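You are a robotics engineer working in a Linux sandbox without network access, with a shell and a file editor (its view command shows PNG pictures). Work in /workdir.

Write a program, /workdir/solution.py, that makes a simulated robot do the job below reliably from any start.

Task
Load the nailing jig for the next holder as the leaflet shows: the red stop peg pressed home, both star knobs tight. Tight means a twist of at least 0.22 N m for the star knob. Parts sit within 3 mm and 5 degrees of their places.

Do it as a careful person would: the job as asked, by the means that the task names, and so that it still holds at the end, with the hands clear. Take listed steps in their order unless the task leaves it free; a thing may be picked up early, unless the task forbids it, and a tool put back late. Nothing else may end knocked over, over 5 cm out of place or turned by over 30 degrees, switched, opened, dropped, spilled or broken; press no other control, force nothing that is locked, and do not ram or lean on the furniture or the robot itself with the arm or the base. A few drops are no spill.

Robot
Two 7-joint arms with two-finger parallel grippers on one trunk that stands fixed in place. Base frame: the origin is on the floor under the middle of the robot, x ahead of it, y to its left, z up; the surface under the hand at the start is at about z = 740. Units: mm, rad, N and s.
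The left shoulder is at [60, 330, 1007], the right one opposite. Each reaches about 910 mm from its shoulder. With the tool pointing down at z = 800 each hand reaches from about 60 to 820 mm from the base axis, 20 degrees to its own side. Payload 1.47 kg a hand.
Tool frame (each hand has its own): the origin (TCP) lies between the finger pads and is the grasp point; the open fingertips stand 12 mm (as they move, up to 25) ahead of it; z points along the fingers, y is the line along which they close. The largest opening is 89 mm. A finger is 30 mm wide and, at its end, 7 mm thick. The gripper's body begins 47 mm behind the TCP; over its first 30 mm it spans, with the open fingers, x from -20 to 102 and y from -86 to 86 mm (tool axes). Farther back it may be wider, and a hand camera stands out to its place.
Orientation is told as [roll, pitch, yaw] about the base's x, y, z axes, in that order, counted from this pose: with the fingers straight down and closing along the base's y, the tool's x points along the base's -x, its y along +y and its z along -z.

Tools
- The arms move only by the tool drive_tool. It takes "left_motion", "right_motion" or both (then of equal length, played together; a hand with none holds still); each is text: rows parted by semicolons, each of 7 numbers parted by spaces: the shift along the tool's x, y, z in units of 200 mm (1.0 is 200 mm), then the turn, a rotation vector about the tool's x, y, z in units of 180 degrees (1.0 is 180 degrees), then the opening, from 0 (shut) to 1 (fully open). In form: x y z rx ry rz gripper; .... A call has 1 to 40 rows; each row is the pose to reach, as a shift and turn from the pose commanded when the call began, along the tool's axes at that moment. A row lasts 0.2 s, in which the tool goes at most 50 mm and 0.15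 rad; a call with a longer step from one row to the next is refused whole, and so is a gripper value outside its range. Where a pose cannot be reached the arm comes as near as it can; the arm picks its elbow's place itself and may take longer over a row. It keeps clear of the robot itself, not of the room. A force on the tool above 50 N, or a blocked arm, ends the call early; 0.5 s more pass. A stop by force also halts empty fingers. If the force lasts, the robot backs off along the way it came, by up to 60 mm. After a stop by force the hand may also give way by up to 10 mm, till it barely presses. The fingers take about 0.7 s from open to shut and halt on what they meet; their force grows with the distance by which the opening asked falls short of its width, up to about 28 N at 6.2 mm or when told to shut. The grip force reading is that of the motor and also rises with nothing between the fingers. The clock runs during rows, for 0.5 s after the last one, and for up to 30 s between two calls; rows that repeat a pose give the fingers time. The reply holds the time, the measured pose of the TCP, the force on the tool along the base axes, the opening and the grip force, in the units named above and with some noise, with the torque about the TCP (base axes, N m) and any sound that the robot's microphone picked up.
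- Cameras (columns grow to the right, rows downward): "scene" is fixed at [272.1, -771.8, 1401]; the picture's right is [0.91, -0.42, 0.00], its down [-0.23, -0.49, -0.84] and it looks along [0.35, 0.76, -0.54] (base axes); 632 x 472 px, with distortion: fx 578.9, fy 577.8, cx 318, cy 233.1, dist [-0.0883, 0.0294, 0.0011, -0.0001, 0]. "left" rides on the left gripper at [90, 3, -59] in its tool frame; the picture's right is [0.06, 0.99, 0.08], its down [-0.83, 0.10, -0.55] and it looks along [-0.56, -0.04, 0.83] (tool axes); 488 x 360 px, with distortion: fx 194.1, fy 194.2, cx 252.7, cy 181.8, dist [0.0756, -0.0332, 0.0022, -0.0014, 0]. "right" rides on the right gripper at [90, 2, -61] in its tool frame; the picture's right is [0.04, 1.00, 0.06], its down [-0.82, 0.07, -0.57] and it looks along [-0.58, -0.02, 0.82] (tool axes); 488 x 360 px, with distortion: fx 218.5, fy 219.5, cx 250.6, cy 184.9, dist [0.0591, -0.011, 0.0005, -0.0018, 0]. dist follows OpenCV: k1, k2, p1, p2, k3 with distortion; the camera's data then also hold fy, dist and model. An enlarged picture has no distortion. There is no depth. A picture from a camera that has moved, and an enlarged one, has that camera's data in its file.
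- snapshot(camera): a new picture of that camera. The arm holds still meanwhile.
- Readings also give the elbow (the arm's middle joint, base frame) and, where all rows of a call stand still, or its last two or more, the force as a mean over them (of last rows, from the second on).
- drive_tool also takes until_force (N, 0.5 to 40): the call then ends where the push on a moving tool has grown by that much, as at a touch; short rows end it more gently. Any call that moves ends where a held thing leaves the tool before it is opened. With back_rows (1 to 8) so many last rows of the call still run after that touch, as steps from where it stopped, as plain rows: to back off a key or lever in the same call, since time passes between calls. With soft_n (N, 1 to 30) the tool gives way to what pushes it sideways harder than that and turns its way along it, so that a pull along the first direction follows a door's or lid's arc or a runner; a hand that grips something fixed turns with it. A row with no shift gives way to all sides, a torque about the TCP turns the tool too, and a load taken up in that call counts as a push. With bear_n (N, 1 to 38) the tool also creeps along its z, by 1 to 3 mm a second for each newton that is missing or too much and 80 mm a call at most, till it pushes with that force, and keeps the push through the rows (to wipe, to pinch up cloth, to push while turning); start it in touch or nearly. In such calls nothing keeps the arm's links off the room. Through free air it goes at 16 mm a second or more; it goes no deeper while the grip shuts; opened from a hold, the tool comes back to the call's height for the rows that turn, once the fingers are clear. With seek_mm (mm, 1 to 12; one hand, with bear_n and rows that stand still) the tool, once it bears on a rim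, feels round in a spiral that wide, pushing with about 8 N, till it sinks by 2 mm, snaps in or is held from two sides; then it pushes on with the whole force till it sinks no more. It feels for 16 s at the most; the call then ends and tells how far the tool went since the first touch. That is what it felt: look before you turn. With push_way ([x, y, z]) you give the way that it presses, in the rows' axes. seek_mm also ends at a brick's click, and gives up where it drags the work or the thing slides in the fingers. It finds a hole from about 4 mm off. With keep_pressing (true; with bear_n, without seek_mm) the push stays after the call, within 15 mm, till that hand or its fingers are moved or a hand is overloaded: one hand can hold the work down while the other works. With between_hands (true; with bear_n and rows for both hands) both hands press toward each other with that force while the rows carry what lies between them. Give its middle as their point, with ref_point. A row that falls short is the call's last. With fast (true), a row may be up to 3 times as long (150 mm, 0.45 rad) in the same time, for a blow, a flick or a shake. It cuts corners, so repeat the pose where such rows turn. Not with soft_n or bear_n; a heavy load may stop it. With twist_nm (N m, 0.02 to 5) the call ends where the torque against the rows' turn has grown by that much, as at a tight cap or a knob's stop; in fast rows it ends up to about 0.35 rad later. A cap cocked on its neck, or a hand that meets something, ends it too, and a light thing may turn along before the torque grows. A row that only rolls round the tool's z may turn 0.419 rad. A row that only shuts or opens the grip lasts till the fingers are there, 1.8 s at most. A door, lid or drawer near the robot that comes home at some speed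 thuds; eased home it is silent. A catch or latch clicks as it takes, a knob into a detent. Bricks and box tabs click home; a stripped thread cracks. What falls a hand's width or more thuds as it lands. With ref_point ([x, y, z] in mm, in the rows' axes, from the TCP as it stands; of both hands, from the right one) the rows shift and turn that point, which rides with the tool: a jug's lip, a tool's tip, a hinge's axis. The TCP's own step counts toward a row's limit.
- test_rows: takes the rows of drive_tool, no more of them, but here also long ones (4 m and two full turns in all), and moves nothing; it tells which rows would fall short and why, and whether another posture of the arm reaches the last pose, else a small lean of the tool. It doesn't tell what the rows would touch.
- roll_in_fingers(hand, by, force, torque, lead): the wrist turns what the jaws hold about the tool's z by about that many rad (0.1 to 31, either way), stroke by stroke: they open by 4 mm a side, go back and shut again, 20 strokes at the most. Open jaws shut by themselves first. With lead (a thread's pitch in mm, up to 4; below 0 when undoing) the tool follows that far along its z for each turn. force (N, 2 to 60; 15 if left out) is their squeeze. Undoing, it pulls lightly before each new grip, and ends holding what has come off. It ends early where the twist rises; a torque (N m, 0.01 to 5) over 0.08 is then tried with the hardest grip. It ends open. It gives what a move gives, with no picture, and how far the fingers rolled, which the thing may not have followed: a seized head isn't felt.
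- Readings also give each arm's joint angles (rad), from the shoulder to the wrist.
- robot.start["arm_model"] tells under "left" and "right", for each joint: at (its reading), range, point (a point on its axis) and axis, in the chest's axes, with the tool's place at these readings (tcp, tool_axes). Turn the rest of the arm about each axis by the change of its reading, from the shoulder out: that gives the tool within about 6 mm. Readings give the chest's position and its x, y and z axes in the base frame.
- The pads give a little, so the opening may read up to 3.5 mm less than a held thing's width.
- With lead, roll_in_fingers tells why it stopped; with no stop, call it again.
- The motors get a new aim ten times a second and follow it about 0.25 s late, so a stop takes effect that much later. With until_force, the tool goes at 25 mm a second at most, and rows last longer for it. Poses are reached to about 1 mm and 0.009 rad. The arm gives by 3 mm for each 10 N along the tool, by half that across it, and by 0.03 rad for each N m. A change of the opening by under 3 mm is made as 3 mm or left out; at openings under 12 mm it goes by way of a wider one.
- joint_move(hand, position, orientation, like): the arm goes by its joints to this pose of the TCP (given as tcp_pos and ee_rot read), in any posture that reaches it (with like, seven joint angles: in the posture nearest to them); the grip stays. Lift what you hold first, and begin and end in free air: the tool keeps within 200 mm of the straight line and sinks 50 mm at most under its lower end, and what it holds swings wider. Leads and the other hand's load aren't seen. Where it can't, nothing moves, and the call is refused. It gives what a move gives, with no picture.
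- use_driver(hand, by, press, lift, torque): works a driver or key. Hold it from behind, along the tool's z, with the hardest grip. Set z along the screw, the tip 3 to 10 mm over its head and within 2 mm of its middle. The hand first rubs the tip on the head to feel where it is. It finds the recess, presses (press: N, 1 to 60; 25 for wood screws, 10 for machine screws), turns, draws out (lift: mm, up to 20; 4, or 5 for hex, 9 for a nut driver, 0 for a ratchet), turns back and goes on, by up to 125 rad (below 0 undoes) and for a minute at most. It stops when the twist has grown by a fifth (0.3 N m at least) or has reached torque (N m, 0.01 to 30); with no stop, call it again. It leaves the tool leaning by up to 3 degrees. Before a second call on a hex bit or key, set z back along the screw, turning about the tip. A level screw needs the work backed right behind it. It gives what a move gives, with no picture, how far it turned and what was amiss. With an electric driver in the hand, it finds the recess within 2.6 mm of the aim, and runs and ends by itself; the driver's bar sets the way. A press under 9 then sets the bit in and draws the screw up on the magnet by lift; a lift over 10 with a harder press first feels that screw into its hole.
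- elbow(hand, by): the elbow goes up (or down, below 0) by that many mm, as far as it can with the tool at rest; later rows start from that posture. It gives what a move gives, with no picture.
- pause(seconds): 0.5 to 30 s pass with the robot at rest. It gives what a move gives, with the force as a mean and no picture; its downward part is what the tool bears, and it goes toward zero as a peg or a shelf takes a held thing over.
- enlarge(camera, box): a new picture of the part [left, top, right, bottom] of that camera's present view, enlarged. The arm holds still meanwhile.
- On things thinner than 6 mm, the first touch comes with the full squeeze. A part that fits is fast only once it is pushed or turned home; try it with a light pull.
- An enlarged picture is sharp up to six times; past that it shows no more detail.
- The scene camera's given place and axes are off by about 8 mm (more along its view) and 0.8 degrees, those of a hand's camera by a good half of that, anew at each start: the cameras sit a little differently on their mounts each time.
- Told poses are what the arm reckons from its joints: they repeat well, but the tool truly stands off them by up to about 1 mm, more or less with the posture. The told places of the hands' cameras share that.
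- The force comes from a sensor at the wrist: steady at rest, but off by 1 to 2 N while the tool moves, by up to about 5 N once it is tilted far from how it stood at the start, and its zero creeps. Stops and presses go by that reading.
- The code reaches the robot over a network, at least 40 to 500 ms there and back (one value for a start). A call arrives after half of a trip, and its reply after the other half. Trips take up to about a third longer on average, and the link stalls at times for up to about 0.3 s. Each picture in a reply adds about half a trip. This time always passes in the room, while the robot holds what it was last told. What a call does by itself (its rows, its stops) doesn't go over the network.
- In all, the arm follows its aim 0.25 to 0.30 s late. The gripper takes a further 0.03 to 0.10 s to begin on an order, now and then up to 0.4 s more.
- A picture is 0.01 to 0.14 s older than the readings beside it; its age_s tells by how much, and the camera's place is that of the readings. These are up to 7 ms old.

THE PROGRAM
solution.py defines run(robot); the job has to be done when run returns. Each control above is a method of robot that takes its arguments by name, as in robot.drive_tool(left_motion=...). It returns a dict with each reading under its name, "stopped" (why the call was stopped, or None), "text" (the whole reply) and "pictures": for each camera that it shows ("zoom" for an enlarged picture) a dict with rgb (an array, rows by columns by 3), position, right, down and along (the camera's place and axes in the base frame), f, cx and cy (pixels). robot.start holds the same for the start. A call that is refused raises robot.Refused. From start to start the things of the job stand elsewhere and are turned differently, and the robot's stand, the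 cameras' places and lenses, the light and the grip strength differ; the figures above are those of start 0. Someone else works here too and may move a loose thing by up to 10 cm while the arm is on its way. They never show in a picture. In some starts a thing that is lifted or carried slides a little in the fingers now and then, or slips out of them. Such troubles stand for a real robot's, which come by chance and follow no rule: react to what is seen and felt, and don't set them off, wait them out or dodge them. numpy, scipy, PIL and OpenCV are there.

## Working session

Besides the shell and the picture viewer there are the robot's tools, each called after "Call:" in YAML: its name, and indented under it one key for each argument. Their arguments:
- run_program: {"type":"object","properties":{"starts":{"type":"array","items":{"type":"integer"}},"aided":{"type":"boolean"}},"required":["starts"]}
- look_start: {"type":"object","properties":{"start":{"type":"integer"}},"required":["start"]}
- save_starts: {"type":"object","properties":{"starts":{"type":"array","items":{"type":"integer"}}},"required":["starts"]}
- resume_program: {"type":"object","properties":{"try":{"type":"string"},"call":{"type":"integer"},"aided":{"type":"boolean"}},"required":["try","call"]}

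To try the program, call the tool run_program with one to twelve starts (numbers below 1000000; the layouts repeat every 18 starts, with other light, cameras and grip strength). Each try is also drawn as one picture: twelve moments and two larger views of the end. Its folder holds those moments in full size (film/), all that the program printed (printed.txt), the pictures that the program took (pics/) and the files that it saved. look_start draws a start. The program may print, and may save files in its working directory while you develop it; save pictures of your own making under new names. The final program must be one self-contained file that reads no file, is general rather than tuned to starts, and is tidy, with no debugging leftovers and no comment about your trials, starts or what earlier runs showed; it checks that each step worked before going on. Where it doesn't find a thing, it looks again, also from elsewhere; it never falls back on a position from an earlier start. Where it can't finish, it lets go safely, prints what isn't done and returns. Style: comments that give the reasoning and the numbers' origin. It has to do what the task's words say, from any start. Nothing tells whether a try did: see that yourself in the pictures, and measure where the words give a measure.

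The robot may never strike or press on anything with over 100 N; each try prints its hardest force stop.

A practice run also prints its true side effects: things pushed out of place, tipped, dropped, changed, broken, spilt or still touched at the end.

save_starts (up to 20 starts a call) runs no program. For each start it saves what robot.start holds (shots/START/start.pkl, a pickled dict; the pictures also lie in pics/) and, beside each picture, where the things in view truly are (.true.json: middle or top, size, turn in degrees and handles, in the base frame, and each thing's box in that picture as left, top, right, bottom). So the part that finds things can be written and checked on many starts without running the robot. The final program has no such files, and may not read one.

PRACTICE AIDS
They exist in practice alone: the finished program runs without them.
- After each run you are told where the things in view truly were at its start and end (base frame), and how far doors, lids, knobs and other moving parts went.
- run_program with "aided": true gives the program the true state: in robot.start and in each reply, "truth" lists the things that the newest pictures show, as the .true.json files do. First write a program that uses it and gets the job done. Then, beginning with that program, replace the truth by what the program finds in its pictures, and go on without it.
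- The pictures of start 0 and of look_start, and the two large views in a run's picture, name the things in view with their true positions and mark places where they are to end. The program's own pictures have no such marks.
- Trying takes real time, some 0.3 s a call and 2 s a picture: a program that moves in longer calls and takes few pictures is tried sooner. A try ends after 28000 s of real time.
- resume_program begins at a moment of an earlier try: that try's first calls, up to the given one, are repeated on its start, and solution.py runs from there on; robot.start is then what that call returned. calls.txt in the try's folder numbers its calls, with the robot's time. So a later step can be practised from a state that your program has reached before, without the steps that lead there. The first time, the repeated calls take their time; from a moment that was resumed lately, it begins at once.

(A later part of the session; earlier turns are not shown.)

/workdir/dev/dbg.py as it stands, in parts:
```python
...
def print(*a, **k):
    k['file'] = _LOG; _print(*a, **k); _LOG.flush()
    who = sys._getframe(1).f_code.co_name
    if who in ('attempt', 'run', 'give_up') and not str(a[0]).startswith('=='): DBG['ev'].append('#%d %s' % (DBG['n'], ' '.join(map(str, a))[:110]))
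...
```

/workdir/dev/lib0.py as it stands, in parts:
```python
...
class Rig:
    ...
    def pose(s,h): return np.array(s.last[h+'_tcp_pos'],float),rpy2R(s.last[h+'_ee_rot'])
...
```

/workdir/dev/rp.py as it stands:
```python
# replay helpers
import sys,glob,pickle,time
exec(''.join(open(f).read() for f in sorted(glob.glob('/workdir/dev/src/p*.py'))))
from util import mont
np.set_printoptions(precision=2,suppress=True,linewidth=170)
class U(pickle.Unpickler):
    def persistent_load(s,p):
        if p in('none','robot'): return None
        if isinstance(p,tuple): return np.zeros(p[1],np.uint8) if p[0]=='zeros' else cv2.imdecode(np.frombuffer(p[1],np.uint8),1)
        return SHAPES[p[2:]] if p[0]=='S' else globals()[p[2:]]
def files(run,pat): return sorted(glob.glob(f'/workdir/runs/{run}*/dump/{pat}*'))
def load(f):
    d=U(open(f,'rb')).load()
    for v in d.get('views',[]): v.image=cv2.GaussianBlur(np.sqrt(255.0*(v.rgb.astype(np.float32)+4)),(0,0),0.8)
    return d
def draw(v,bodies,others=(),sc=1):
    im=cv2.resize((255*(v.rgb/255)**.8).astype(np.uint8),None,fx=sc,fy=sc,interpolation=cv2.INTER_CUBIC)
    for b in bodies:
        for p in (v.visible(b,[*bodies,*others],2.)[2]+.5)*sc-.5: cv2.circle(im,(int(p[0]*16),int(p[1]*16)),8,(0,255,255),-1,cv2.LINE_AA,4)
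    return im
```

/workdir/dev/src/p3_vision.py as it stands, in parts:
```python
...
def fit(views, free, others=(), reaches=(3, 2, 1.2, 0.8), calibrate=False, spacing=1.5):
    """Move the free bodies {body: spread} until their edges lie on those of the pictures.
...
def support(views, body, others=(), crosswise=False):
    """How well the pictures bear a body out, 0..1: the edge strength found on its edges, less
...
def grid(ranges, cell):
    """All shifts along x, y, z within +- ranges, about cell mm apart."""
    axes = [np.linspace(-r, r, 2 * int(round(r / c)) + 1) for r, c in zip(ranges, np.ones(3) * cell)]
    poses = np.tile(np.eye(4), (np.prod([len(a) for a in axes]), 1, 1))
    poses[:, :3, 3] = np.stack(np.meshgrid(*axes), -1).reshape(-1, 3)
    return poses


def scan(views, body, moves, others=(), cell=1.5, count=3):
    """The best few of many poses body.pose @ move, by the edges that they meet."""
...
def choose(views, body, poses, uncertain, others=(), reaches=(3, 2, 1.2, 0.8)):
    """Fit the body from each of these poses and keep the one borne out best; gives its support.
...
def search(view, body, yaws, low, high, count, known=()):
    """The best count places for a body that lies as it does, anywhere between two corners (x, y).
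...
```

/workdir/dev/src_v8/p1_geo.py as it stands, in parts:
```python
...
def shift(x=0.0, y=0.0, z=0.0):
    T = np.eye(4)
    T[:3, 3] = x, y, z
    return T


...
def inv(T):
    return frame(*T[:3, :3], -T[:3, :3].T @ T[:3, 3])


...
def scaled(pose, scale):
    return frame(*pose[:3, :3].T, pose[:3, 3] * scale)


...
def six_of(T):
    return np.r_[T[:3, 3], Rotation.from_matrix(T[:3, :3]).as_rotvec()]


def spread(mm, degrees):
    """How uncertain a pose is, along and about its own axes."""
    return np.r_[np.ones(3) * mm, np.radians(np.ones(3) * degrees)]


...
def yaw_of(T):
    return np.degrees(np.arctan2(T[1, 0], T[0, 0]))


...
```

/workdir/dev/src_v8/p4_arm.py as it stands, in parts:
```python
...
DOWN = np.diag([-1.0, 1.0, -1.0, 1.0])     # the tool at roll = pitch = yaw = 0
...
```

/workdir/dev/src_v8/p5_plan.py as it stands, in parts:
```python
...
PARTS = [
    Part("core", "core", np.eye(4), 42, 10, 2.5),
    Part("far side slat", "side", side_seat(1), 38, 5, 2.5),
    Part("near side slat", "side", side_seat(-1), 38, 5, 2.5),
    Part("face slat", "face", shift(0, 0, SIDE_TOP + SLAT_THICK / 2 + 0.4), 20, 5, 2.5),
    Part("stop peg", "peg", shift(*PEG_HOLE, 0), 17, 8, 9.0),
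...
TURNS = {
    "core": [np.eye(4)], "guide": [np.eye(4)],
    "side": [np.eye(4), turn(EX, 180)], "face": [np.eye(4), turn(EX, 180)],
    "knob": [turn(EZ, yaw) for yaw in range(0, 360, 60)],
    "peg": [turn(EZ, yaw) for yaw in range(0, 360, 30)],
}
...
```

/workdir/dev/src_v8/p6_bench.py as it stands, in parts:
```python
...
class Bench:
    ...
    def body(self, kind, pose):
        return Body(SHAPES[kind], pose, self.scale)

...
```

```bash
cd /workdir/dev; cat > tj.py <<'EOF'
import os; os.environ['OMP_NUM_THREADS']=os.environ['OPENBLAS_NUM_THREADS']='1'
from rp import *
import re,collections
cv2.setNumThreads(1)
PL=spread(1.5,[.2,.2,.4])
def run_one(f,anchor):
    d=load(f); views,body,others=d['views'],d['body'],d['others']
    jig=others[0]; own=[v for v in views if v.arm is views[0].arm]; aside=[v for v in views if v.arm is not views[0].arm]
    old=jig.pose; hiding=[body,*others[1:]]; rel=[inv(old)@v.told for v in aside]; out={}
    def tie(loose):
        for v in views: v.play=spread(.5,.08); v.slack=np.eye(4)
        for v,r in zip(aside,rel):
            v.told=jig.pose@r; v.stand='x' if loose else views[0].stand; v.play=spread(3,.3)
    def res():
        W=views[0].tools[body.arm]@body.pose if body.arm else body.pose
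        return dict(s=support(views,body,others),jig=six_of(inv(anchor)@jig.pose),rel=inv(jig.pose)@W,n=len(aside),yaw=yaw_of(views[0].tools[views[0].arm]@DOWN),arm=views[0].arm.side,scale=jig.scale,sj=support(own,jig,hiding))
    def joint(p,b,reaches=(3,2,1.2,.8),pl=PL):
        jig.pose,body.pose=p,b; tie(1)
        fit(views,{body:d['uncertain'],jig:pl},others[1:],reaches); return res()
    tie(0); choose(views,body,d['poses'],d['uncertain'],others); out[0]=res(); b=body.pose
    jig.pose=anchor
    places=[anchor,*scan(own,jig,grid((3,3,3),.75),hiding,1.0)]
    choose(own,jig,places,PL,hiding); p=jig.pose
    out[1]=joint(p,b)
    rs=[joint(q,b) for q in places]
    out[2]=max(rs,key=lambda r:r['s']+r['sj'])
    out[3]=joint(anchor,b,(6,4,2.5,1.5,.8),spread(3,[.2,.2,.4]))
    out[4]=rs[0]
    rs=[rs[0]]+[joint(anchor@shift(*q),b) for q in ((2,0),(-2,0),(0,2),(0,-2))]
    out[5]=max(rs,key=lambda r:r['s']+r['sj'])
    return out
if __name__=='__main__':
    out={}
    for r in sys.argv[2:]:
        for dd in sorted(glob.glob('/workdir/runs/%s*'%r)):
            ck=glob.glob(dd+'/ck1_*.pkl')
            try: anchor=U(open(sorted(ck)[0],'rb')).load()[2].jig.pose
            except Exception as e: print(dd,e); continue
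            for f in sorted(glob.glob(dd+'/dump/*')):
                if re.search('(measure|examine)_(core|side|face|guide|peg)',f):
                    try: out[f]=run_one(f,anchor)
                    except Exception as e: print(f,e); continue
                    if len(sys.argv)==3 and 'start' in r:
                        print(os.path.basename(f)[:-4],out[f][0]['arm'][0],'%.0f'%out[f][0]['yaw'],out[f][0]['n'],*['| %.2f %.2f %.1f %.1f %.1f'%(o['s'],o['sj'],*o['jig'][:3]) for o in out[f].values()],flush=True)
            pickle.dump(out,open(sys.argv[1],'wb'))
EOF
(python tj.py /tmp/o1.pkl 030 > /tmp/o1.log 2>&1 &) ; time python tj.py /tmp/o.pkl 037_start71 | head -28;  (python tj.py /tmp/o2.pkl 037 > /tmp/o2.log 2>&1 &)
```

```text
069_measure_core r -91 1 | 0.64 0.50 -0.8 0.1 -0.4 | 0.70 0.78 -2.5 0.1 0.0 | 0.70 0.77 -2.5 0.1 0.0 | 0.70 0.77 -2.5 0.1 0.0 | 0.70 0.77 -2.5 0.1 0.0 | 0.70 0.78 -2.5 0.1 0.0
074_measure_core r -90 1 | 0.67 0.82 -2.2 -0.1 -0.1 | 0.66 0.82 -2.2 -0.1 -0.1 | 0.66 0.82 -2.2 -0.1 -0.1 | 0.66 0.82 -2.2 -0.1 -0.1 | 0.66 0.82 -2.2 -0.1 -0.1 | 0.66 0.82 -2.2 -0.1 -0.1
082_examine_core r -90 1 | 0.66 0.80 -2.2 -0.1 0.1 | 0.66 0.79 -2.2 -0.1 0.1 | 0.66 0.80 -2.2 -0.1 0.1 | 0.66 0.80 -2.2 -0.1 0.1 | 0.66 0.80 -2.2 -0.1 0.1 | 0.67 0.80 -2.2 -0.1 0.1
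110_measure_side l -96 1 | 0.64 0.82 -0.9 0.2 -0.6 | 0.66 0.82 -0.9 0.2 -0.6 | 0.66 0.82 -0.9 0.2 -0.6 | 0.66 0.82 -0.9 0.2 -0.6 | 0.66 0.81 -0.9 0.2 -0.6 | 0.67 0.82 -0.9 0.2 -0.6
116_measure_side l -95 1 | 0.62 0.82 -1.1 0.2 -0.7 | 0.61 0.82 -1.1 0.2 -0.7 | 0.62 0.82 -1.1 0.2 -0.7 | 0.61 0.82 -1.1 0.2 -0.7 | 0.61 0.82 -1.1 0.2 -0.7 | 0.62 0.82 -1.1 0.2 -0.7
124_examine_side l -95 1 | 0.68 0.83 -1.0 0.4 -0.8 | 0.69 0.83 -1.0 0.4 -0.8 | 0.69 0.83 -1.0 0.4 -0.8 | 0.70 0.83 -1.0 0.4 -0.8 | 0.69 0.83 -1.0 0.4 -0.8 | 0.69 0.83 -1.0 0.4 -0.8
145_measure_side l -86 1 | 0.57 0.75 -0.4 0.5 -0.2 | 0.57 0.75 -0.4 0.5 -0.2 | 0.58 0.75 -0.4 0.5 -0.2 | 0.57 0.75 -0.4 0.5 -0.2 | 0.57 0.75 -0.4 0.5 -0.2 | 0.57 0.75 -0.4 0.5 -0.2
151_measure_side l -86 1 | 0.59 0.77 -0.2 0.4 -0.2 | 0.61 0.77 -0.2 0.4 -0.2 | 0.60 0.78 -0.2 0.4 -0.2 | 0.61 0.77 -0.2 0.4 -0.2 | 0.60 0.78 -0.2 0.4 -0.2 | 0.61 0.78 -0.2 0.4 -0.2
159_examine_side l -85 1 | 0.75 0.76 -0.2 0.3 -0.3 | 0.75 0.77 -0.2 0.3 -0.3 | 0.75 0.77 -0.2 0.3 -0.4 | 0.75 0.77 -0.2 0.3 -0.4 | 0.75 0.76 -0.2 0.3 -0.4 | 0.75 0.77 -0.2 0.3 -0.4
201_measure_face r -91 1 | 0.49 0.42 0.7 0.2 -0.4 | 0.59 0.66 -2.5 0.1 -0.3 | 0.59 0.65 -2.5 0.1 -0.4 | 0.56 0.45 0.6 0.3 -0.8 | 0.56 0.44 0.6 0.3 -0.7 | 0.59 0.66 -2.5 0.1 -0.3
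206_measure_face r -90 1 | 0.53 0.29 -0.0 0.3 -0.3 | 0.66 0.49 -2.6 0.1 -0.8 | 0.66 0.48 -2.5 0.0 -0.8 | 0.66 0.48 -2.5 0.1 -0.8 | 0.63 0.17 -0.9 0.6 -1.3 | 0.65 0.48 -2.4 0.0 -0.7
214_examine_face r -91 1 | 0.57 0.64 -1.4 0.0 -0.2 | 0.62 0.75 -2.4 0.0 -0.2 | 0.62 0.75 -2.4 0.0 -0.2 | 0.62 0.75 -2.4 0.0 -0.2 | 0.59 0.67 -1.6 0.0 -0.3 | 0.62 0.75 -2.4 0.0 -0.2
246_examine_face r -10 1 | 0.59 0.77 -2.3 -1.0 -0.1 | 0.58 0.76 -2.3 -1.0 -0.1 | 0.59 0.77 -2.3 -0.9 -0.1 | 0.59 0.77 -2.2 -0.9 -0.1 | 0.58 0.77 -2.2 -0.9 -0.1 | 0.59 0.77 -2.2 -0.9 -0.1
250_examine_face r -10 1 | 0.60 0.76 -2.2 -0.9 -0.0 | 0.60 0.76 -2.2 -0.9 -0.0 | 0.60 0.77 -2.2 -0.9 0.0 | 0.60 0.77 -2.2 -0.9 -0.0 | 0.59 0.77 -2.2 -0.9 -0.0 | 0.60 0.77 -2.2 -0.9 -0.0
270_measure_face l -91 1 | 0.59 0.65 -0.8 0.4 -1.2 | 0.64 0.66 -0.8 0.4 -1.5 | 0.67 0.66 -0.8 0.1 -1.6 | 0.63 0.67 -0.7 0.3 -1.5 | 0.63 0.67 -0.7 0.3 -1.5 | 0.67 0.66 -0.8 0.1 -1.5
275_measure_face l -91 1 | 0.67 0.69 -0.7 0.3 -0.8 | 0.67 0.69 -0.6 0.3 -0.5 | 0.67 0.70 -0.6 0.3 -0.5 | 0.67 0.70 -0.6 0.3 -0.5 | 0.67 0.70 -0.6 0.3 -0.5 | 0.67 0.70 -0.6 0.3 -0.5
283_examine_face l -90 1 | 0.59 0.77 -0.7 0.3 -0.8 | 0.59 0.77 -0.7 0.3 -0.8 | 0.60 0.78 -0.7 0.3 -0.8 | 0.59 0.77 -0.7 0.3 -0.8 | 0.59 0.77 -0.7 0.3 -0.8 | 0.60 0.77 -0.7 0.3 -0.9
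301_measure_peg l -1 1 | 0.57 0.88 -0.1 0.1 0.1 | 0.64 0.88 -0.1 0.2 0.1 | 0.65 0.88 -0.1 0.2 0.1 | 0.65 0.87 -0.1 0.2 0.1 | 0.64 0.87 -0.1 0.2 0.1 | 0.65 0.87 -0.1 0.2 0.1
306_measure_peg l -1 1 | 0.59 0.89 0.2 0.5 -0.3 | 0.59 0.89 0.2 0.5 -0.3 | 0.60 0.89 0.2 0.5 -0.3 | 0.59 0.89 0.2 0.5 -0.3 | 0.59 0.89 0.2 0.5 -0.3 | 0.59 0.89 0.2 0.5 -0.3
314_examine_peg l -0 1 | 0.65 0.83 0.3 0.3 -0.3 | 0.66 0.83 0.3 0.3 -0.3 | 0.66 0.83 0.3 0.3 -0.3 | 0.66 0.83 0.3 0.3 -0.3 | 0.66 0.83 0.3 0.3 -0.3 | 0.66 0.83 0.3 0.3 -0.3
335_examine_peg l -76 1 | 0.63 0.72 -0.1 0.2 -0.2 | 0.62 0.72 -0.1 0.2 -0.2 | 0.62 0.72 -0.1 0.2 -0.2 | 0.62 0.72 -0.1 0.2 -0.2 | 0.62 0.72 -0.1 0.2 -0.2 | 0.62 0.72 -0.1 0.2 -0.2
353_measure_guide r -90 1 | 0.61 0.43 -0.1 0.1 0.1 | 0.78 0.72 -2.3 0.1 -0.1 | 0.77 0.74 -2.3 0.1 -0.1 | 0.78 0.72 -2.3 0.1 -0.1 | 0.78 0.73 -2.2 0.1 -0.1 | 0.78 0.73 -2.2 0.1 -0.1
358_measure_guide r -90 1 | 0.53 0.68 1.7 -0.3 -0.0 | 0.64 0.55 3.4 -0.1 0.2 | 0.76 0.78 -2.2 -0.1 0.1 | 0.76 0.76 -2.2 -0.1 0.1 | 0.76 0.78 -2.2 -0.1 0.1 | 0.76 0.78 -2.2 -0.1 0.1
366_measure_guide r -90 1 | 0.60 0.66 3.1 -0.2 -0.2 | 0.75 0.79 -2.2 0.1 -0.4 | 0.75 0.79 -2.2 0.1 -0.4 | 0.75 0.79 -2.2 0.1 -0.4 | 0.75 0.78 -2.2 0.1 -0.4 | 0.75 0.79 -2.2 0.1 -0.4
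374_measure_guide r -89 1 | 0.58 0.71 4.6 -0.0 -0.1 | 0.75 0.78 -2.3 0.1 -0.1 | 0.75 0.79 -2.3 0.1 -0.1 | 0.75 0.79 -2.2 0.1 -0.1 | 0.75 0.78 -2.2 0.2 -0.1 | 0.75 0.79 -2.2 0.1 -0.1
382_measure_guide r -90 1 | 0.57 0.48 4.7 -0.1 -0.2 | 0.75 0.81 -2.2 0.1 -0.2 | 0.75 0.83 -2.2 0.1 -0.2 | 0.75 0.83 -2.2 0.1 -0.2 | 0.75 0.83 -2.2 0.1 -0.2 | 0.76 0.83 -2.2 0.1 -0.2
390_measure_guide r -90 1 | 0.52 0.69 6.3 -0.3 -0.1 | 0.75 0.74 -2.3 0.1 0.5 | 0.75 0.74 -2.3 0.1 0.5 | 0.75 0.74 -2.3 0.1 0.5 | 0.75 0.73 -2.3 0.1 0.5 | 0.73 0.79 -2.3 0.0 0.4
398_measure_guide r -90 1 | 0.47 0.44 6.0 -0.0 -0.3 | 0.49 0.83 -2.0 0.1 -0.2 | 0.50 0.82 -2.0 0.1 -0.2 | 0.56 0.59 1.9 0.0 -0.2 | 0.54 0.60 1.9 0.0 -0.2 | 0.49 0.82 -2.0 0.1 -0.1Traceback (most recent call last):
  File "/workdir/dev/tj.py", line 44, in <module>
    print(os.path.basename(f)[:-4],out[f][0]['arm'][0],'%.0f'%out[f][0]['yaw'],out[f][0]['n'],*['| %.2f %.2f %.1f %.1f %.1f'%(o['s'],o['sj'],*o['jig'][:3]) for o in out[f].values()],flush=True)
    ~~~~~^^^^^^^^^^^^^^^^^^^^^^^^^^^^^^^^^^^^^^^^^^^^^^^^^^^^^^^^^^^^^^^^^^^^^^^^^^^^^^^^^^^^^^^^^^^^^^^^^^^^^^^^^^^^^^^^^^^^^^^^^^^^^^^^^^^^^^^^^^^^^^^^^^^^^^^^^^^^^^^^^^^^^^^^^^^^^^^^^^^^^^^^
BrokenPipeError: [Errno 32] Broken pipe
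Exception ignored on flushing sys.stdout:
BrokenPipeError: [Errno 32] Broken pipe

real	2m4.717s
user	1m35.861s
sys	0m27.647s
```

```bash
cd /workdir/dev; cat > tj2.py <<'EOF'
from rp import *
import re,collections
O={}
for p in sys.argv[1:]: O.update(pickle.load(open(p,'rb')))
print(len(O))
bad=collections.Counter()
for f,o in O.items():
    best=max(o.values(),key=lambda r:r['s']+r['sj'])
    e={m:np.linalg.norm((r['rel']-best['rel'])[:3,3]) for m,r in o.items()}
    for m in e: bad[m]+=e[m]>.7
    if max(e.values())>.7: print(f[14:25],f.split('/')[-1][:-4],o[0]['arm'][0],o[0]['n'],*['| %.1f: %.2f %.2f %.1f %.1f'%(e[m],r['s'],r['sj'],*r['jig'][:2]) for m,r in o.items() if m in(0,2,3,5)])
print(bad)
for kind in ('core','guide','face','side','peg'):
    for m in (0,2,5):
        v=[]
        for f,o in O.items():
            if 'examine_'+kind in f:
                r=o[m]; v.append(min((six_of(inv(scaled(p.seat,r['scale']))@r['rel']@t) for p in PARTS if p.kind==kind for t in TURNS[kind]),key=lambda s:np.linalg.norm(s*[1,1,1,50,50,50])))
        v=np.array(v); v[:,3:]*=57.3; print(kind,m,len(v),'mean',v.mean(0),'sd',v.std(0),'max',np.abs(v).max(0))
EOF
sleep 560; python tj2.py /tmp/o1.pkl /tmp/o2.pkl; cat /tmp/o?.log | head; pgrep -f tj.py
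```

```text
262
030_start49 115_measure_side r 1 | 0.0: 0.52 0.88 -1.0 -0.5 | 0.9: 0.49 0.87 -1.0 -0.5 | 1.0: 0.49 0.87 -1.0 -0.5 | 0.7: 0.50 0.87 -1.0 -0.5
030_start49 204_measure_face r 1 | 2.0: 0.55 0.60 0.0 -0.3 | 2.0: 0.60 0.60 -0.0 -0.4 | 0.0: 0.59 0.73 -0.0 -0.4 | 2.0: 0.60 0.60 -0.0 -0.4
030_start52 191_measure_face r 1 | 0.9: 0.58 0.70 -0.6 0.8 | 0.0: 0.62 0.71 -0.6 0.6 | 0.7: 0.62 0.71 -0.6 0.8 | 0.7: 0.62 0.71 -0.6 0.8
030_start53 195_measure_face r 1 | 0.9: 0.56 0.76 0.2 0.7 | 0.0: 0.69 0.74 0.1 0.5 | 0.0: 0.69 0.74 0.1 0.5 | 0.8: 0.66 0.76 0.1 0.8
030_start53 292_measure_guide r 1 | 0.8: 0.70 0.73 0.0 0.8 | 0.0: 0.77 0.77 0.1 0.6 | 0.0: 0.77 0.77 0.1 0.6 | 0.0: 0.77 0.77 0.1 0.6
030_start55 059_measure_core r 1 | 1.8: 0.65 0.49 0.6 -0.3 | 0.0: 0.72 0.76 2.3 -0.3 | 0.0: 0.72 0.76 2.3 -0.4 | 0.0: 0.71 0.76 2.3 -0.4
030_start55 269_measure_face r 1 | 0.2: 0.57 0.78 2.3 -0.3 | 0.1: 0.59 0.78 2.3 -0.2 | 0.0: 0.59 0.78 2.3 -0.2 | 0.0: 0.59 0.78 2.3 -0.2
030_start55 274_measure_face r 1 | 0.3: 0.63 0.75 2.5 -0.2 | 0.2: 0.65 0.76 2.6 -0.2 | 0.0: 0.66 0.76 2.5 -0.3 | 0.1: 0.66 0.76 2.6 -0.2
030_start55 282_examine_face r 1 | 0.0: 0.58 0.80 2.2 -0.2 | 0.0: 0.59 0.80 2.2 -0.2 | 0.0: 0.59 0.80 2.2 -0.2 | 0.0: 0.59 0.80 2.2 -0.2
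030_start55 381_measure_guide r 1 | 1.1: 0.70 0.81 2.3 0.8 | 0.0: 0.78 0.84 2.6 0.4 | 0.1: 0.78 0.84 2.6 0.3 | 0.0: 0.78 0.86 2.6 0.4
030_start56 184_measure_face r 1 | 0.7: 0.64 0.70 -0.6 0.2 | 0.0: 0.70 0.72 -0.7 0.3 | 0.5: 0.63 0.70 -0.7 0.3 | 0.1: 0.69 0.72 -0.7 0.2
037_start63 104_measure_side l 1 | 1.0: 0.46 0.62 0.9 3.6 | 0.0: 0.61 0.83 2.1 3.7 | 0.0: 0.61 0.83 2.2 3.7 | 0.1: 0.61 0.83 2.1 3.7
037_start63 110_measure_side l 1 | 0.0: 0.62 0.86 2.4 3.7 | 0.1: 0.63 0.85 2.4 3.7 | 3.6: 0.48 0.27 1.5 1.9 | 0.6: 0.63 0.58 1.5 3.6
037_start63 118_examine_side l 1 | 0.0: 0.68 0.84 2.6 3.5 | 0.2: 0.68 0.83 2.6 3.5 | 3.3: 0.49 0.26 0.7 1.9 | 1.7: 0.60 0.63 2.0 3.5
037_start63 139_measure_side l 1 | 0.8: 0.62 0.72 2.4 3.4 | 0.1: 0.68 0.72 2.4 3.4 | 0.2: 0.69 0.72 2.4 3.4 | 0.0: 0.68 0.73 2.5 3.4
037_start63 144_measure_side l 1 | 0.1: 0.65 0.74 2.9 3.8 | 0.0: 0.67 0.74 2.9 3.8 | 0.0: 0.67 0.74 2.9 3.8 | 0.0: 0.67 0.74 2.9 3.8
037_start63 152_examine_side l 1 | 0.0: 0.72 0.79 2.9 3.6 | 0.1: 0.71 0.79 2.9 3.6 | 0.1: 0.72 0.79 2.9 3.6 | 1.0: 0.68 0.55 2.2 3.6
037_start63 193_measure_face r 1 | 3.7: 0.47 0.16 0.3 4.2 | 0.0: 0.59 0.84 -0.8 0.3 | 0.1: 0.59 0.84 -0.8 0.4 | 0.0: 0.59 0.84 -0.8 0.3
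037_start63 198_measure_face r 1 | 4.3: 0.47 0.07 0.5 4.1 | 0.0: 0.65 0.64 -0.8 0.2 | 0.2: 0.63 0.64 -0.8 0.3 | 0.1: 0.64 0.64 -0.8 0.3
037_start63 206_measure_face r 1 | 3.1: 0.46 0.09 0.6 3.3 | 0.1: 0.63 0.69 -0.6 0.7 | 0.1: 0.63 0.69 -0.6 0.8 | 0.1: 0.62 0.70 -0.6 0.7
037_start63 214_measure_face r 1 | 2.7: 0.49 0.09 -0.1 2.9 | 0.0: 0.66 0.71 -0.4 0.2 | 0.1: 0.65 0.70 -0.4 0.2 | 0.0: 0.66 0.71 -0.4 0.2
037_start63 222_measure_face r 1 | 1.2: 0.46 0.15 -0.1 2.4 | 0.0: 0.64 0.71 -0.1 0.7 | 0.0: 0.64 0.71 -0.1 0.7 | 0.0: 0.64 0.71 -0.1 0.7
037_start65 110_measure_side l 1 | 0.1: 0.67 0.86 -1.1 1.9 | 0.0: 0.68 0.86 -1.1 1.9 | 0.0: 0.68 0.86 -1.1 1.9 | 0.0: 0.68 0.86 -1.1 1.9
037_start65 118_examine_side l 1 | 0.1: 0.72 0.82 -1.4 1.8 | 0.1: 0.72 0.82 -1.4 1.8 | 0.1: 0.72 0.82 -1.4 1.8 | 0.1: 0.71 0.82 -1.4 1.8
037_start65 193_measure_face r 1 | 0.8: 0.51 0.45 -0.3 1.0 | 0.0: 0.66 0.70 -1.9 0.9 | 0.1: 0.65 0.70 -1.9 0.9 | 0.0: 0.65 0.70 -1.9 0.8
037_start65 225_measure_peg r 1 | 0.9: 0.61 0.82 -1.3 -0.7 | 0.0: 0.64 0.82 -1.3 -0.7 | 0.6: 0.62 0.81 -1.3 -0.7 | 0.6: 0.61 0.82 -1.3 -0.7
Counter({0: np.int64(16), 4: np.int64(15), 5: np.int64(6), 1: np.int64(4), 3: np.int64(4), 2: np.int64(2)})
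core 0 16 mean [-0.17  0.4   0.17  0.2   0.08  0.05] sd [0.28 0.18 0.08 0.23 0.07 0.11] max [0.72 0.63 0.36 0.57 0.2  0.28]
core 2 16 mean [-0.17  0.4   0.16  0.19  0.08  0.05] sd [0.28 0.19 0.08 0.23 0.07 0.11] max [0.71 0.63 0.39 0.6  0.23 0.27]
core 5 16 mean [-0.17  0.4   0.16  0.19  0.08  0.05] sd [0.29 0.18 0.08 0.23 0.06 0.11] max [0.71 0.63 0.4  0.59 0.21 0.27]
guide 0 13 mean [-0.24 -0.42  0.18  0.13 -0.08  0.  ] sd [0.3  0.43 0.1  0.05 0.06 0.14] max [0.81 1.09 0.3  0.21 0.16 0.27]
guide 2 13 mean [-0.23 -0.42  0.2   0.08 -0.    0.03] sd [0.29 0.44 0.09 0.05 0.05 0.14] max [0.77 1.11 0.33 0.15 0.09 0.29]
guide 5 13 mean [-0.24 -0.42  0.21  0.07 -0.01  0.03] sd [0.29 0.44 0.09 0.06 0.05 0.14] max [0.8  1.12 0.35 0.18 0.09 0.27]
face 0 14 mean [-0.02  0.12  0.32  0.25 -0.18 -0.02] sd [0.46 0.37 0.12 0.35 0.08 0.26] max [1.   0.77 0.63 0.66 0.31 0.43]
face 2 14 mean [-0.    0.13  0.29  0.35 -0.19  0.  ] sd [0.47 0.38 0.11 0.38 0.07 0.27] max [1.01 0.78 0.53 0.76 0.32 0.43]
face 5 14 mean [-0.01  0.12  0.29  0.36 -0.19  0.  ] sd [0.47 0.37 0.12 0.4  0.06 0.26] max [1.03 0.76 0.56 0.85 0.31 0.43]
side 0 29 mean [ 0.21  0.57 -0.39  0.27 -0.01  0.06] sd [0.4  0.21 0.32 0.23 0.19 0.16] max [0.97 1.   0.82 0.74 0.49 0.52]
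side 2 29 mean [ 0.25  0.57 -0.39  0.26 -0.    0.06] sd [0.42 0.21 0.32 0.25 0.19 0.17] max [0.99 0.98 0.85 0.73 0.49 0.52]
side 5 29 mean [ 0.3   0.54 -0.4   0.26 -0.    0.06] sd [0.61 0.19 0.32 0.24 0.18 0.17] max [2.5  0.99 0.85 0.73 0.49 0.51]
peg 0 26 mean [-0.1   0.18  2.91 -0.3   0.02  0.26] sd [0.11 0.15 3.15 0.32 0.16 0.24] max [0.33 0.37 8.46 0.93 0.3  0.69]
peg 2 26 mean [-0.1   0.18  2.89 -0.34  0.03  0.47] sd [0.11 0.15 3.17 0.34 0.16 0.44] max [0.31 0.39 8.42 1.01 0.32 1.13]
peg 5 26 mean [-0.09  0.18  2.89 -0.34  0.03  0.47] sd [0.11 0.16 3.18 0.34 0.16 0.43] max [0.33 0.39 8.42 1.   0.34 1.13]
8569
8574
```

```bash
cd /workdir/dev; grep -E "fit #|see #" ../runs/037_start63/log.txt | sed -E 's/ +/ /g' | cut -c1-150 | head -70
```

```text
 see #6 calibrate fingers 0.78 at [ 501.7 201.5 1070. ] yaw 180.0 moved [ -1.48 1.24 -10. ] [0.04 0.11 0.02] ov/006_calibrate_fingers_0.jpg
 fit #7 calibrate jig 0.68 at [648.9 -62.1 759.9] yaw -95.98 s 1.0257 moved [0.01 0.92 1.55] [-0.05 -0.02 0.02]
 fit #9 calibrate jig 0.76 at [647.6 -60.8 762.1] yaw -96.07 s 1.0191 moved [-1.12 -1.43 2.22] [-0.04 -0.02 -0.08]
 fit #11 calibrate jig 0.78 at [647.5 -60.9 762.4] yaw -96.08 s 1.0182 moved [ 0.11 -0.08 0.33] [ 0.07 -0.01 -0.01]
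 fit #13 calibrate jig 0.82 at [647.5 -60.9 762.5] yaw -96.08 s 1.0179 moved [-0. 0.01 0.08] [-0.02 0.02 -0.01]
 see #17 calibrate fingers 0.78 at [ 494.6 -204.8 1065.3] yaw 180.0 moved [ 5.38 -5.1 -5.51] [0.31 0.03 0. ] ov/017_calibrate_fingers_5.jpg
 fit #18 calibrate jig 0.69 at [646.7 -59.8 760.2] yaw -95.88 s 1.0227 moved [-0.24 0.65 1.9 ] [-0.08 -0.06 0.12]
 fit #20 calibrate jig 0.76 at [646.9 -60.4 759.8] yaw -96.01 s 1.0233 moved [ 0.55 0.31 -0.41] [-0.02 -0.02 -0.13]
 fit #22 calibrate jig 0.79 at [645.8 -59.8 760.2] yaw -95.98 s 1.0203 moved [-0.51 -1.16 0.41] [-0.14 0.09 0.03]
 fit #24 calibrate jig 0.82 at [645.8 -59.7 761.1] yaw -95.97 s 1.0175 moved [-0.09 -0.08 0.9 ] [0.06 0.06 0.01]
 fit #24 begin jig 0.33 at [645.5 -59.7 763.3] yaw -96.17 s 1.0144 moved [ 0.05 -0.3 2.16] [ 0.01 0.03 -0.2 ]
 see #27 sight core 0.10 at [ 802.9 -133.3 744.5] yaw 93.2 moved [ 0.77 -1.22 0.11] [ 0.03 0.03 -0.01] ov/027_sight_core_11.jpg
 see #28 sight core 0.35 at [ 506.1 -286.1 744.6] yaw 85.2 moved [ 0.39 -0.91 -0. ] [0.05 0.04 0.19] ov/028_sight_core_12.jpg
 see #29 sight core 0.76 at [ 505.9 -285.9 744.8] yaw -94.8 moved [-0.48 0.11 0.07] [-0.43 -0.13 -0.01] ov/029_sight_core_13.jpg
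 see #31 sight guide 0.44 at [ 653.7 -280.6 745.4] yaw -90.5 moved [-0.21 -0.21 0.23] [ 0.2 -0.37 -0.24] ov/031_sight_guide_14.jpg
 see #32 sight guide 0.34 at [ 654.8 -290.7 744.2] yaw 89.7 moved [ 0.3 -0.66 -0.6 ] [ 0.16 -0.39 -0.23] ov/032_sight_guide_15.jpg
 see #33 sight guide 0.79 at [ 654.7 -290.7 743.8] yaw -90.2 moved [-0.3 0.7 -0.97] [0.14 0.1 0. ] ov/033_sight_guide_16.jpg
 see #35 sight knob 0.85 at [ 420.7 -150.1 744.7] yaw 72.6 moved [0.3 0.62 0.03] [ 0.02 -0.04 9.01] ov/035_sight_knob_17.jpg
 see #36 sight knob 0.80 at [451.6 -51. 744.8] yaw 45.8 moved [ 0.66 -0.15 0.08] [ 0.06 -0.05 -4.25] ov/036_sight_knob_18.jpg
 see #37 sight knob 0.84 at [ 420.7 -150.1 744.7] yaw 12.6 moved [1.1 0.11 0.05] [0.05 0.03 0.6 ] ov/037_sight_knob_19.jpg
 see #38 sight knob 0.79 at [451.7 -51.1 744.8] yaw 45.5 moved [-0.32 0.04 0.15] [ 0.07 -0.06 -2.4 ] ov/038_sight_knob_20.jpg
 see #42 sight rack 0.25 at [662.9 203.9 744.1] yaw -112.8 moved [ 0.6 0.18 -0.55] [-0.91 -0.04 -0.16] ov/042_sight_rack_21.jpg
 see #43 sight rack 0.31 at [656.1 188. 744. ] yaw -112.9 moved [-0.37 0.21 -0.67] [-0.83 -0.06 -0.21] ov/043_sight_rack_22.jpg
 see #44 sight rack 0.47 at [652.5 177.8 742.9] yaw -113.3 moved [-0.71 0.52 -1.24] [-0.71 -0.43 -0.34] ov/044_sight_rack_23.jpg
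 see #46 find_racked face 0.79 at [609.9 196.7 792.9] yaw 66.5 moved [-0.17 -0.79 -0.76] [ 0.81 -0.24 0.06] ov/046_find_racked_face_24.jpg
 see #46 find_racked side 0.90 at [652.5 177.8 778.9] yaw -113.4 moved [ 0.5 -0.52 0.19] [-1.07 -0.11 0.02] ov/046_find_racked_side_25.jpg
 see #46 find_racked side 0.79 at [694.8 159.9 779.1] yaw 66.6 moved [-0.25 -0.1 -0.4 ] [ 0.55 -0.16 0.25] ov/046_find_racked_side_26.jpg
 see #48 sight peg 0.13 at [793.5 79.8 766.8] yaw -0.1 moved [-0.35 0.42 -0.07] [-0.03 -0.02 -0.07] ov/048_sight_peg_27.jpg
 see #49 sight peg 0.12 at [489.1 65. 766.8] yaw 0.0 moved [-0.22 0.3 -0.03] [-0.05 0.04 0.08] ov/049_sight_peg_28.jpg
 see #50 sight peg 0.73 at [508.8 15.2 766.3] yaw 0.5 moved [ 0.25 -0.19 -0.51] [-0.09 0.35 0.53] ov/050_sight_peg_29.jpg
 see #51 find_block block 0.81 at [508.9 15.2 744.2] yaw 72.5 moved [ 0.12 0.03 -0.53] [-0.25 0.06 72.47] ov/051_find_block_block_30.jpg
 see #56 sight core 0.70 at [ 507.7 -286.6 744. ] yaw -94.9 moved [ 0.5 1.79 -0.81] [ 0.5 0.09 -0.1 ] ov/056_sight_core_31.jpg
 see #59 sight core 0.85 at [ 507.6 -286.5 743.8] yaw -94.8 moved [-0.03 -0.12 -0.17] [ 0.11 -0.05 0.03] ov/059_sight_core_32.jpg
 fit #69 gauge jig 0.76 at [646.1 -59.4 761.7] yaw -96.10 s 1.0144 moved [-0.34 0.66 -1.54] [-0.01 0.02 0.07]
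 fit #69 gauge jig 0.78 at [646. -61.9 759.7] yaw -96.80 s 1.0144 moved [ 2.14 0.78 -3.5 ] [ 0.05 0.17 -0.62]
 see #69 measure core 0.69 at [645.5 -59.6 880. ] yaw -96.2 moved [ 0.42 -0.36 0.36] [-0.27 0.04 -0.07] ov/069_measure_core_33.jpg
 fit #74 gauge jig 0.83 at [646.5 -59.3 761.8] yaw -96.11 s 1.0144 moved [-0.11 0.31 0.08] [-0.03 -0.02 -0. ]
 fit #74 gauge jig 0.80 at [645.6 -61.4 760.2] yaw -96.77 s 1.0144 moved [ 2.03 -0.29 -1.51] [ 0.01 0.21 -0.66]
 see #74 measure core 0.60 at [646.1 -59.3 803.5] yaw -96.2 moved [ 0.05 -0.12 -0.29] [-0.13 -0.14 -0.04] ov/074_measure_core_34.jpg
 fit #82 gauge jig 0.82 at [646.4 -59.5 762.1] yaw -96.12 s 1.0144 moved [ 0.16 -0.09 0.35] [ 0.04 -0.03 -0.01]
 fit #82 gauge jig 0.73 at [645.8 -61.6 760. ] yaw -96.81 s 1.0144 moved [ 2.35 -0.35 -1.84] [ 0.06 0.2 -0.7 ]
 see #82 examine core 0.63 at [646.9 -59.3 762.3] yaw -96.1 moved [-0.67 0.51 -0.3 ] [0.35 0.21 0.02] ov/082_examine_core_35.jpg
 see #91 sight side 0.75 at [652.8 176.9 779.2] yaw -113.2 moved [ 0.77 0.41 -0.61] [-0.1 0.29 -0.87] ov/091_sight_side_36.jpg
 see #94 sight side 0.74 at [654. 177. 779.5] yaw -113.2 moved [-0.64 0.23 -1.07] [ 1.37 -0.09 0.09] ov/094_sight_side_37.jpg
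 fit #104 gauge jig 0.57 at [648.9 -61. 761.5] yaw -96.67 s 1.0144 moved [ 1.18 2.69 -0.65] [ 0.28 -0.09 -0.55]
 fit #104 gauge jig 0.76 at [644.6 -60.3 761.6] yaw -96.14 s 1.0144 moved [ 0.98 -1.68 -0.57] [-0.11 0.01 -0.01]
 see #104 measure side 0.46 at [678.2 -58.7 917.3] yaw -101.8 moved [-1.35 1.59 -0.56] [ 0.12 -0.95 -0.07] ov/104_measure_side_38.jpg
 fit #110 gauge jig 0.87 at [648.9 -62.5 761.5] yaw -96.87 s 1.0144 moved [ 1.5 0.16 -0.02] [-0.13 0.31 -0.2 ]
 fit #110 gauge jig 0.75 at [644.7 -60. 761.5] yaw -96.16 s 1.0144 moved [-0.5 -4.25 0. ] [-0.4 0.09 0.51]
 see #110 measure side 0.62 at [687.2 -67.2 844.7] yaw -101.3 moved [ 1.3 -0.8 -0.74] [ 0.07 0.04 -0.22] ov/110_measure_side_39.jpg
 fit #118 gauge jig 0.84 at [648.6 -62.7 761.4] yaw -96.82 s 1.0144 moved [ 0.22 -0.22 -0.1 ] [0.03 0.01 0.05]
 fit #118 gauge jig 0.77 at [644.7 -60. 761.5] yaw -96.14 s 1.0144 moved [-1.95 -4.45 -0.01] [-0.26 -0.18 0.73]
 see #118 examine side 0.68 at [687. -68.3 808.1] yaw -101.8 moved [ 0.3 -0.47 0.03] [ 0.06 -0.1 0.17] ov/118_examine_side_40.jpg
 see #126 sight side 0.85 at [695.6 162.2 779.8] yaw 66.1 moved [ 2.37 0.83 -0.13] [ 0.37 -0.41 0.53] ov/126_sight_side_41.jpg
 see #129 sight side 0.86 at [696.2 164.2 778.6] yaw 66.1 moved [ 2.17 -1.03 -0.27] [ 0.13 -0.05 -0.02] ov/129_sight_side_42.jpg
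 fit #139 gauge jig 0.71 at [648.6 -62.5 761.3] yaw -96.79 s 1.0144 moved [-0.19 -0.06 -0.11] [-0.16 0.04 0.03]
 fit #139 gauge jig 0.75 at [644.4 -60.6 761.9] yaw -96.16 s 1.0144 moved [-1.57 -4.51 0.48] [-0.32 -0.22 0.66]
 see #139 measure side 0.61 at [610.9 -57.3 917. ] yaw -92.6 moved [-1.23 1.52 -1.09] [-0.34 -0.67 -0.59] ov/139_measure_side_43.jpg
 fit #144 gauge jig 0.75 at [648.9 -63. 761. ] yaw -96.81 s 1.0144 moved [ 0.5 0.37 -0.3 ] [ 0.03 0. -0.02]
 fit #144 gauge jig 0.74 at [644.5 -60.1 761.7] yaw -96.13 s 1.0144 moved [-1.88 -4.36 0.43] [-0.21 -0.28 0.66]
 see #144 measure side 0.66 at [610.6 -58. 845. ] yaw -92.3 moved [ 0.01 -0.37 -0.35] [ 0.55 -0.09 0.16] ov/144_measure_side_44.jpg
 fit #152 gauge jig 0.79 at [648.7 -63. 760.9] yaw -96.79 s 1.0144 moved [-0.01 -0.23 -0.08] [-0.05 -0.01 0.02]
 fit #152 gauge jig 0.75 at [644.7 -59.9 761.5] yaw -96.11 s 1.0144 moved [-2.56 -4.55 0.49] [-0.18 -0.21 0.7 ]
 see #152 examine side 0.71 at [611.2 -58.6 807.8] yaw -92.3 moved [-0.43 -0.42 -0.11] [ 0.14 -0.17 0.21] ov/152_examine_side_45.jpg
 see #160 sight face 0.80 at [610.3 197.9 791.3] yaw 65.0 moved [ 1.43 -1.44 -0.04] [ 0.4 -1.47 1.26] ov/160_sight_face_46.jpg
 see #163 sight face 0.77 at [610.5 198.1 791.6] yaw 65.0 moved [0.29 0.27 0.09] [ 0.13 0.01 -0.06] ov/163_sight_face_47.jpg
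 see #175 sight face 0.66 at [541.3 4.3 928. ] yaw -20.4 moved [-0.42 4.89 -1.93] [-0.06 0.39 -0.13] ov/175_sight_face_48.jpg
 see #178 sight face 0.62 at [541. 3.8 927.8] yaw -21.1 moved [-0.17 -0.49 0.33] [-0.24 -0.52 -0.4 ] ov/178_sight_face_49.jpg
 fit #193 gauge jig 0.18 at [649.6 -60.5 761.7] yaw -96.89 s 1.0144 moved [-2.6 0.56 0.84] [ 0. 0.03 -0.1 ]
 fit #193 gauge jig 0.73 at [645.7 -62.3 759.6] yaw -96.96 s 1.0144 moved [-0.35 -3.04 -1.25] [-0.03 -0.09 -0.17]
```

```bash
cd /workdir/dev; cat > js2.py <<'EOF'
import re,glob,numpy as np,collections,sys
np.set_printoptions(precision=2,suppress=True,linewidth=200)
A=[]
for d in sorted(sum([glob.glob('/workdir/runs/%s_*'%r) for r in sys.argv[1:]],[])):
    R=[]
    for l in open(d+'/log.txt'):
        m=re.match(r'\s+fit #(\d+) (calibrate|begin) jig ([-\d.]+) at \[(.*?)\] yaw ([-\d.]+) s ([\d.]+)',l)
        if m: R.append(np.r_[float(m.group(3)),np.array(m.group(4).split(),float),float(m.group(5)),100*float(m.group(6))])
    if len(R)==9:
        L,Rr,J=R[3],R[7],R[8]; A.append(np.r_[(L-Rr)[1:],(J-(L+Rr)/2)[1:]])
        print(d[14:],L[0],Rr[0],J[0],'L-R',(L-Rr)[1:],'J-mean',(J-(L+Rr)/2)[1:],'lay',int(d.split('start')[1])%18,'%.2f %.2f %.2f'%(L[5],Rr[5],J[5]))
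print(np.mean(A,0),np.std(A,0))
EOF
python js2.py 027 028 030 037 | sort -t'y' -k2 -n
```

```text
027_start18 0.83 0.84 0.82 L-R [ 0.7  -0.1  -0.3  -0.5   0.23] J-mean [ 0.15 -0.95 -0.75 -0.91  0.39] lay 0 99.93 99.70 100.21
028_start36 0.82 0.81 0.82 L-R [-0.4   0.    0.2   0.14 -0.22] J-mean [-0.    0.4   0.1   0.42 -0.05] lay 0 100.20 100.42 100.26
030_start54 0.79 0.82 0.78 L-R [0.2  0.8  0.3  0.18 0.02] J-mean [ 0.2  -0.2  -1.15 -0.18  0.44] lay 0 100.08 100.06 100.51
037_start72 0.81 0.73 0.81 L-R [ 0.1   0.2   2.5   0.37 -0.32] J-mean [-0.05 -0.3   0.75 -0.17 -0.08] lay 0 100.06 100.38 100.14
[-0.26 -0.01  0.06  0.1  -0.1   0.02  0.27 -0.02  0.26 -0.03] [0.67 0.83 1.25 0.29 0.32 0.43 0.67 1.08 0.44 0.29]
027_start37 0.82 0.78 0.82 L-R [ 0.1  -0.3   1.7   0.24 -0.53] J-mean [ 0.15 -0.95  0.75 -0.51 -0.34] lay 1 95.23 95.76 95.16
030_start55 0.79 0.81 0.74 L-R [-1.3   0.6   0.1   0.23 -0.23] J-mean [-0.35  1.4  -0.65  1.04  0.12] lay 1 95.62 95.85 95.86
027_start20 0.82 0.8 0.81 L-R [-0.6   0.1   3.    0.69 -0.78] J-mean [-0.3  -0.05  1.3   0.14 -0.36] lay 2 97.93 98.71 97.96
028_start38 0.8 0.72 0.8 L-R [-0.1  -1.2   0.3   0.17 -0.4 ] J-mean [-0.15 -0.7   0.35 -0.08 -0.23] lay 2 97.95 98.35 97.92
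030_start56 0.79 0.78 0.73 L-R [-0.6  -0.9   2.3   0.21 -0.82] J-mean [-0.5   0.05  1.95  0.23 -0.67] lay 2 97.62 98.44 97.36
028_start39 0.83 0.85 0.81 L-R [-0.2  -0.7   0.7  -0.17 -0.17] J-mean [-0.3   0.25  1.05  0.25 -0.34] lay 3 95.10 95.27 94.84
030_start57 0.81 0.74 0.81 L-R [-1.6   1.2   2.9   1.12 -0.89] J-mean [-0.5   0.7  -0.15  0.61  0.02] lay 3 95.08 95.97 95.55
027_start22 0.76 0.79 0.77 L-R [ 0.7   0.2  -2.1   0.3   0.46] J-mean [ 0.15  0.   -0.45  0.05  0.06] lay 4 98.99 98.53 98.82
028_start40 0.81 0.82 0.77 L-R [-0.7   0.5  -0.1  -0.04 -0.17] J-mean [ 0.95  0.65 -0.95  0.57  0.23] lay 4 98.85 99.02 99.17
030_start58 0.81 0.82 0.8 L-R [-0.4   0.7  -0.7   0.16 -0.14] J-mean [ 0.7   0.85 -0.75  0.55  0.01] lay 4 98.91 99.05 98.99
027_start23 0.78 0.82 0.78 L-R [ 0.3  -0.5  -2.   -0.22  0.57] J-mean [ 0.15  0.05 -0.3   0.05  0.05] lay 5 96.02 95.45 95.79
028_start41 0.82 0.8 0.8 L-R [-0.9  -1.1   1.    0.23 -0.6 ] J-mean [-0.45 -0.25  0.9   0.19 -0.41] lay 5 95.36 95.96 95.25
030_start59 0.82 0.76 0.81 L-R [-1.    0.8  -0.5   0.51 -0.22] J-mean [ 0.1   1.   -0.35  0.72  0.05] lay 5 95.45 95.67 95.61
028_start42 0.81 0.78 0.54 L-R [-0.8   2.2  -1.5   0.45 -0.09] J-mean [ 0.3   0.5  -3.25  0.5   0.69] lay 6 93.96 94.05 94.70
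030_start60 0.84 0.83 0.84 L-R [ 0.3   0.   -0.7  -0.17  0.17] J-mean [ 0.15  0.1  -0.55  0.04  0.19] lay 6 94.07 93.90 94.17
028_start43 0.84 0.86 0.78 L-R [ 0.   -0.4   0.2   0.04  0.42] J-mean [ 0.2   0.7   0.1   0.32 -0.05] lay 7 92.39 91.97 92.13
037_start61 0.79 0.76 0.75 L-R [-0.8  -0.8  -1.1  -0.05 -0.04] J-mean [ 0.    1.1   0.15  0.73 -0.24] lay 7 92.51 92.55 92.29
028_start44 0.8 0.8 0.8 L-R [-0.3   0.1   0.9   0.09 -0.28] J-mean [-0.05  0.25 -0.05  0.19 -0.  ] lay 8 93.43 93.71 93.57
037_start62 0.79 0.81 0.74 L-R [-0.4   0.1  -1.    0.07  0.18] J-mean [ 0.    0.65 -0.6   0.58  0.04] lay 8 93.89 93.71 93.84
027_start27 0.81 0.78 0.81 L-R [ 0.5   0.3  -0.3   0.35  0.07] J-mean [-0.05  0.05 -0.15 -0.02 -0.02] lay 9 101.68 101.61 101.63
028_start45 0.81 0.82 0.73 L-R [-0.1   1.    1.4   0.32 -0.28] J-mean [ 0.55  0.1  -0.7   0.44  0.31] lay 9 101.57 101.85 102.02
037_start63 0.82 0.82 0.33 L-R [ 1.7  -1.2   1.4  -0.11  0.04] J-mean [-1.15  0.6   1.5  -0.14 -0.33] lay 9 101.79 101.75 101.44
028_start46 0.79 0.82 0.41 L-R [-1.7   0.4  -1.5   0.03 -0.11] J-mean [ 0.25  1.1  -0.15  0.98  0.29] lay 10 94.33 94.44 94.67
037_start64 0.77 0.85 0.76 L-R [-0.3  -0.3   1.5   0.07 -0.21] J-mean [-0.35  0.05  1.15  0.14 -0.31] lay 10 94.20 94.41 94.00
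027_start29 0.81 0.83 0.8 L-R [-0.6   0.4  -0.4   0.18 -0.28] J-mean [ 0.2   0.7  -1.    0.56  0.08] lay 11 92.30 92.58 92.52
028_start47 0.79 0.78 0.77 L-R [-0.7  -0.3   0.3   0.02 -0.16] J-mean [ 0.05  0.95  0.65  0.76 -0.21] lay 11 92.71 92.87 92.58
037_start65 0.81 0.84 0.45 L-R [ 1.3   0.1   0.1  -0.21 -0.2 ] J-mean [-0.85 -1.25  2.25 -0.88 -0.23] lay 11 92.27 92.47 92.14
028_start48 0.78 0.79 0.77 L-R [-0.2   0.6  -0.1   0.05 -0.11] J-mean [ 0.4   0.3  -0.95  0.37  0.23] lay 12 95.07 95.18 95.36
037_start66 0.77 0.81 0.76 L-R [ 0.   -0.7   1.2   0.   -0.09] J-mean [-0.3   0.05  1.8  -0.05 -0.47] lay 12 94.85 94.94 94.42
027_start31 0.81 0.83 0.81 L-R [-0.3  -0.1   1.1  -0.08 -0.22] J-mean [-0.05  0.05  0.45 -0.01 -0.1 ] lay 13 101.82 102.04 101.83
030_start49 0.76 0.84 0.79 L-R [-0.2  -0.3  -2.4  -0.23  0.42] J-mean [ 0.5   0.05 -0.9   0.2   0.24] lay 13 102.07 101.65 102.10
037_start67 0.82 0.8 0.53 L-R [ 0.7   2.   -1.1   0.48  0.36] J-mean [ 0.45 -0.8  -1.65  0.11  0.47] lay 13 102.15 101.79 102.44
027_start32 0.83 0.8 0.83 L-R [-0.2  -0.4   0.8  -0.04 -0.29] J-mean [-0.1  -0.2   0.5  -0.07 -0.18] lay 14 94.63 94.92 94.60
030_start50 0.83 0.8 0.81 L-R [-0.7   0.1  -0.3   0.1  -0.11] J-mean [-0.25  0.55 -0.45  0.33  0.04] lay 14 94.90 95.01 94.99
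037_start68 0.85 0.78 0.85 L-R [-0.2   0.    0.5   0.28 -0.34] J-mean [ 0.1  -0.2   0.15 -0.13 -0.08] lay 14 94.76 95.10 94.85
027_start33 0.72 0.83 0.6 L-R [-0.1   1.4  -1.2   0.03  0.23] J-mean [ 0.55 -0.1  -1.6   0.31  0.35] lay 15 92.67 92.44 92.91
030_start51 0.73 0.8 0.5 L-R [-1.1  -0.6  -1.8  -0.1   0.39] J-mean [ 0.95  1.2  -1.3   0.78  0.09] lay 15 92.68 92.29 92.58
037_start69 0.84 0.82 0.63 L-R [-0.9   0.6   0.    0.09  0.08] J-mean [ 1.05  0.9  -1.9   0.8   0.45] lay 15 92.32 92.24 92.73
027_start34 0.85 0.84 0.82 L-R [-1.1   0.6  -0.4   0.27 -0.15] J-mean [-0.15  2.   -0.6   1.23 -0.  ] lay 16 93.18 93.33 93.25
030_start52 0.82 0.82 0.76 L-R [-0.3  -1.6  -1.4  -0.37  0.11] J-mean [-0.55  0.5   1.1   0.34 -0.47] lay 16 93.68 93.57 93.15
037_start70 0.86 0.85 0.85 L-R [-0.3  -0.2  -0.6   0.08  0.27] J-mean [-0.15  1.4   0.4   0.77 -0.11] lay 16 93.69 93.42 93.45
027_start35 0.78 0.79 0.76 L-R [-0.1  -0.6  -0.5   0.28 -0.12] J-mean [-0.25 -0.2   0.55  0.01 -0.31] lay 17 98.77 98.89 98.52
030_start53 0.81 0.8 0.76 L-R [-0.8  -1.1   0.3  -0.19 -0.4 ] J-mean [-0.4   0.75  1.25  0.47 -0.53] lay 17 98.94 99.34 98.61
037_start71 0.82 0.82 0.78 L-R [ 0.7  -2.    0.4  -0.57  0.04] J-mean [ 0.05 -0.9   1.   -0.41 -0.3 ] lay 17 99.32 99.28 99.00
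```

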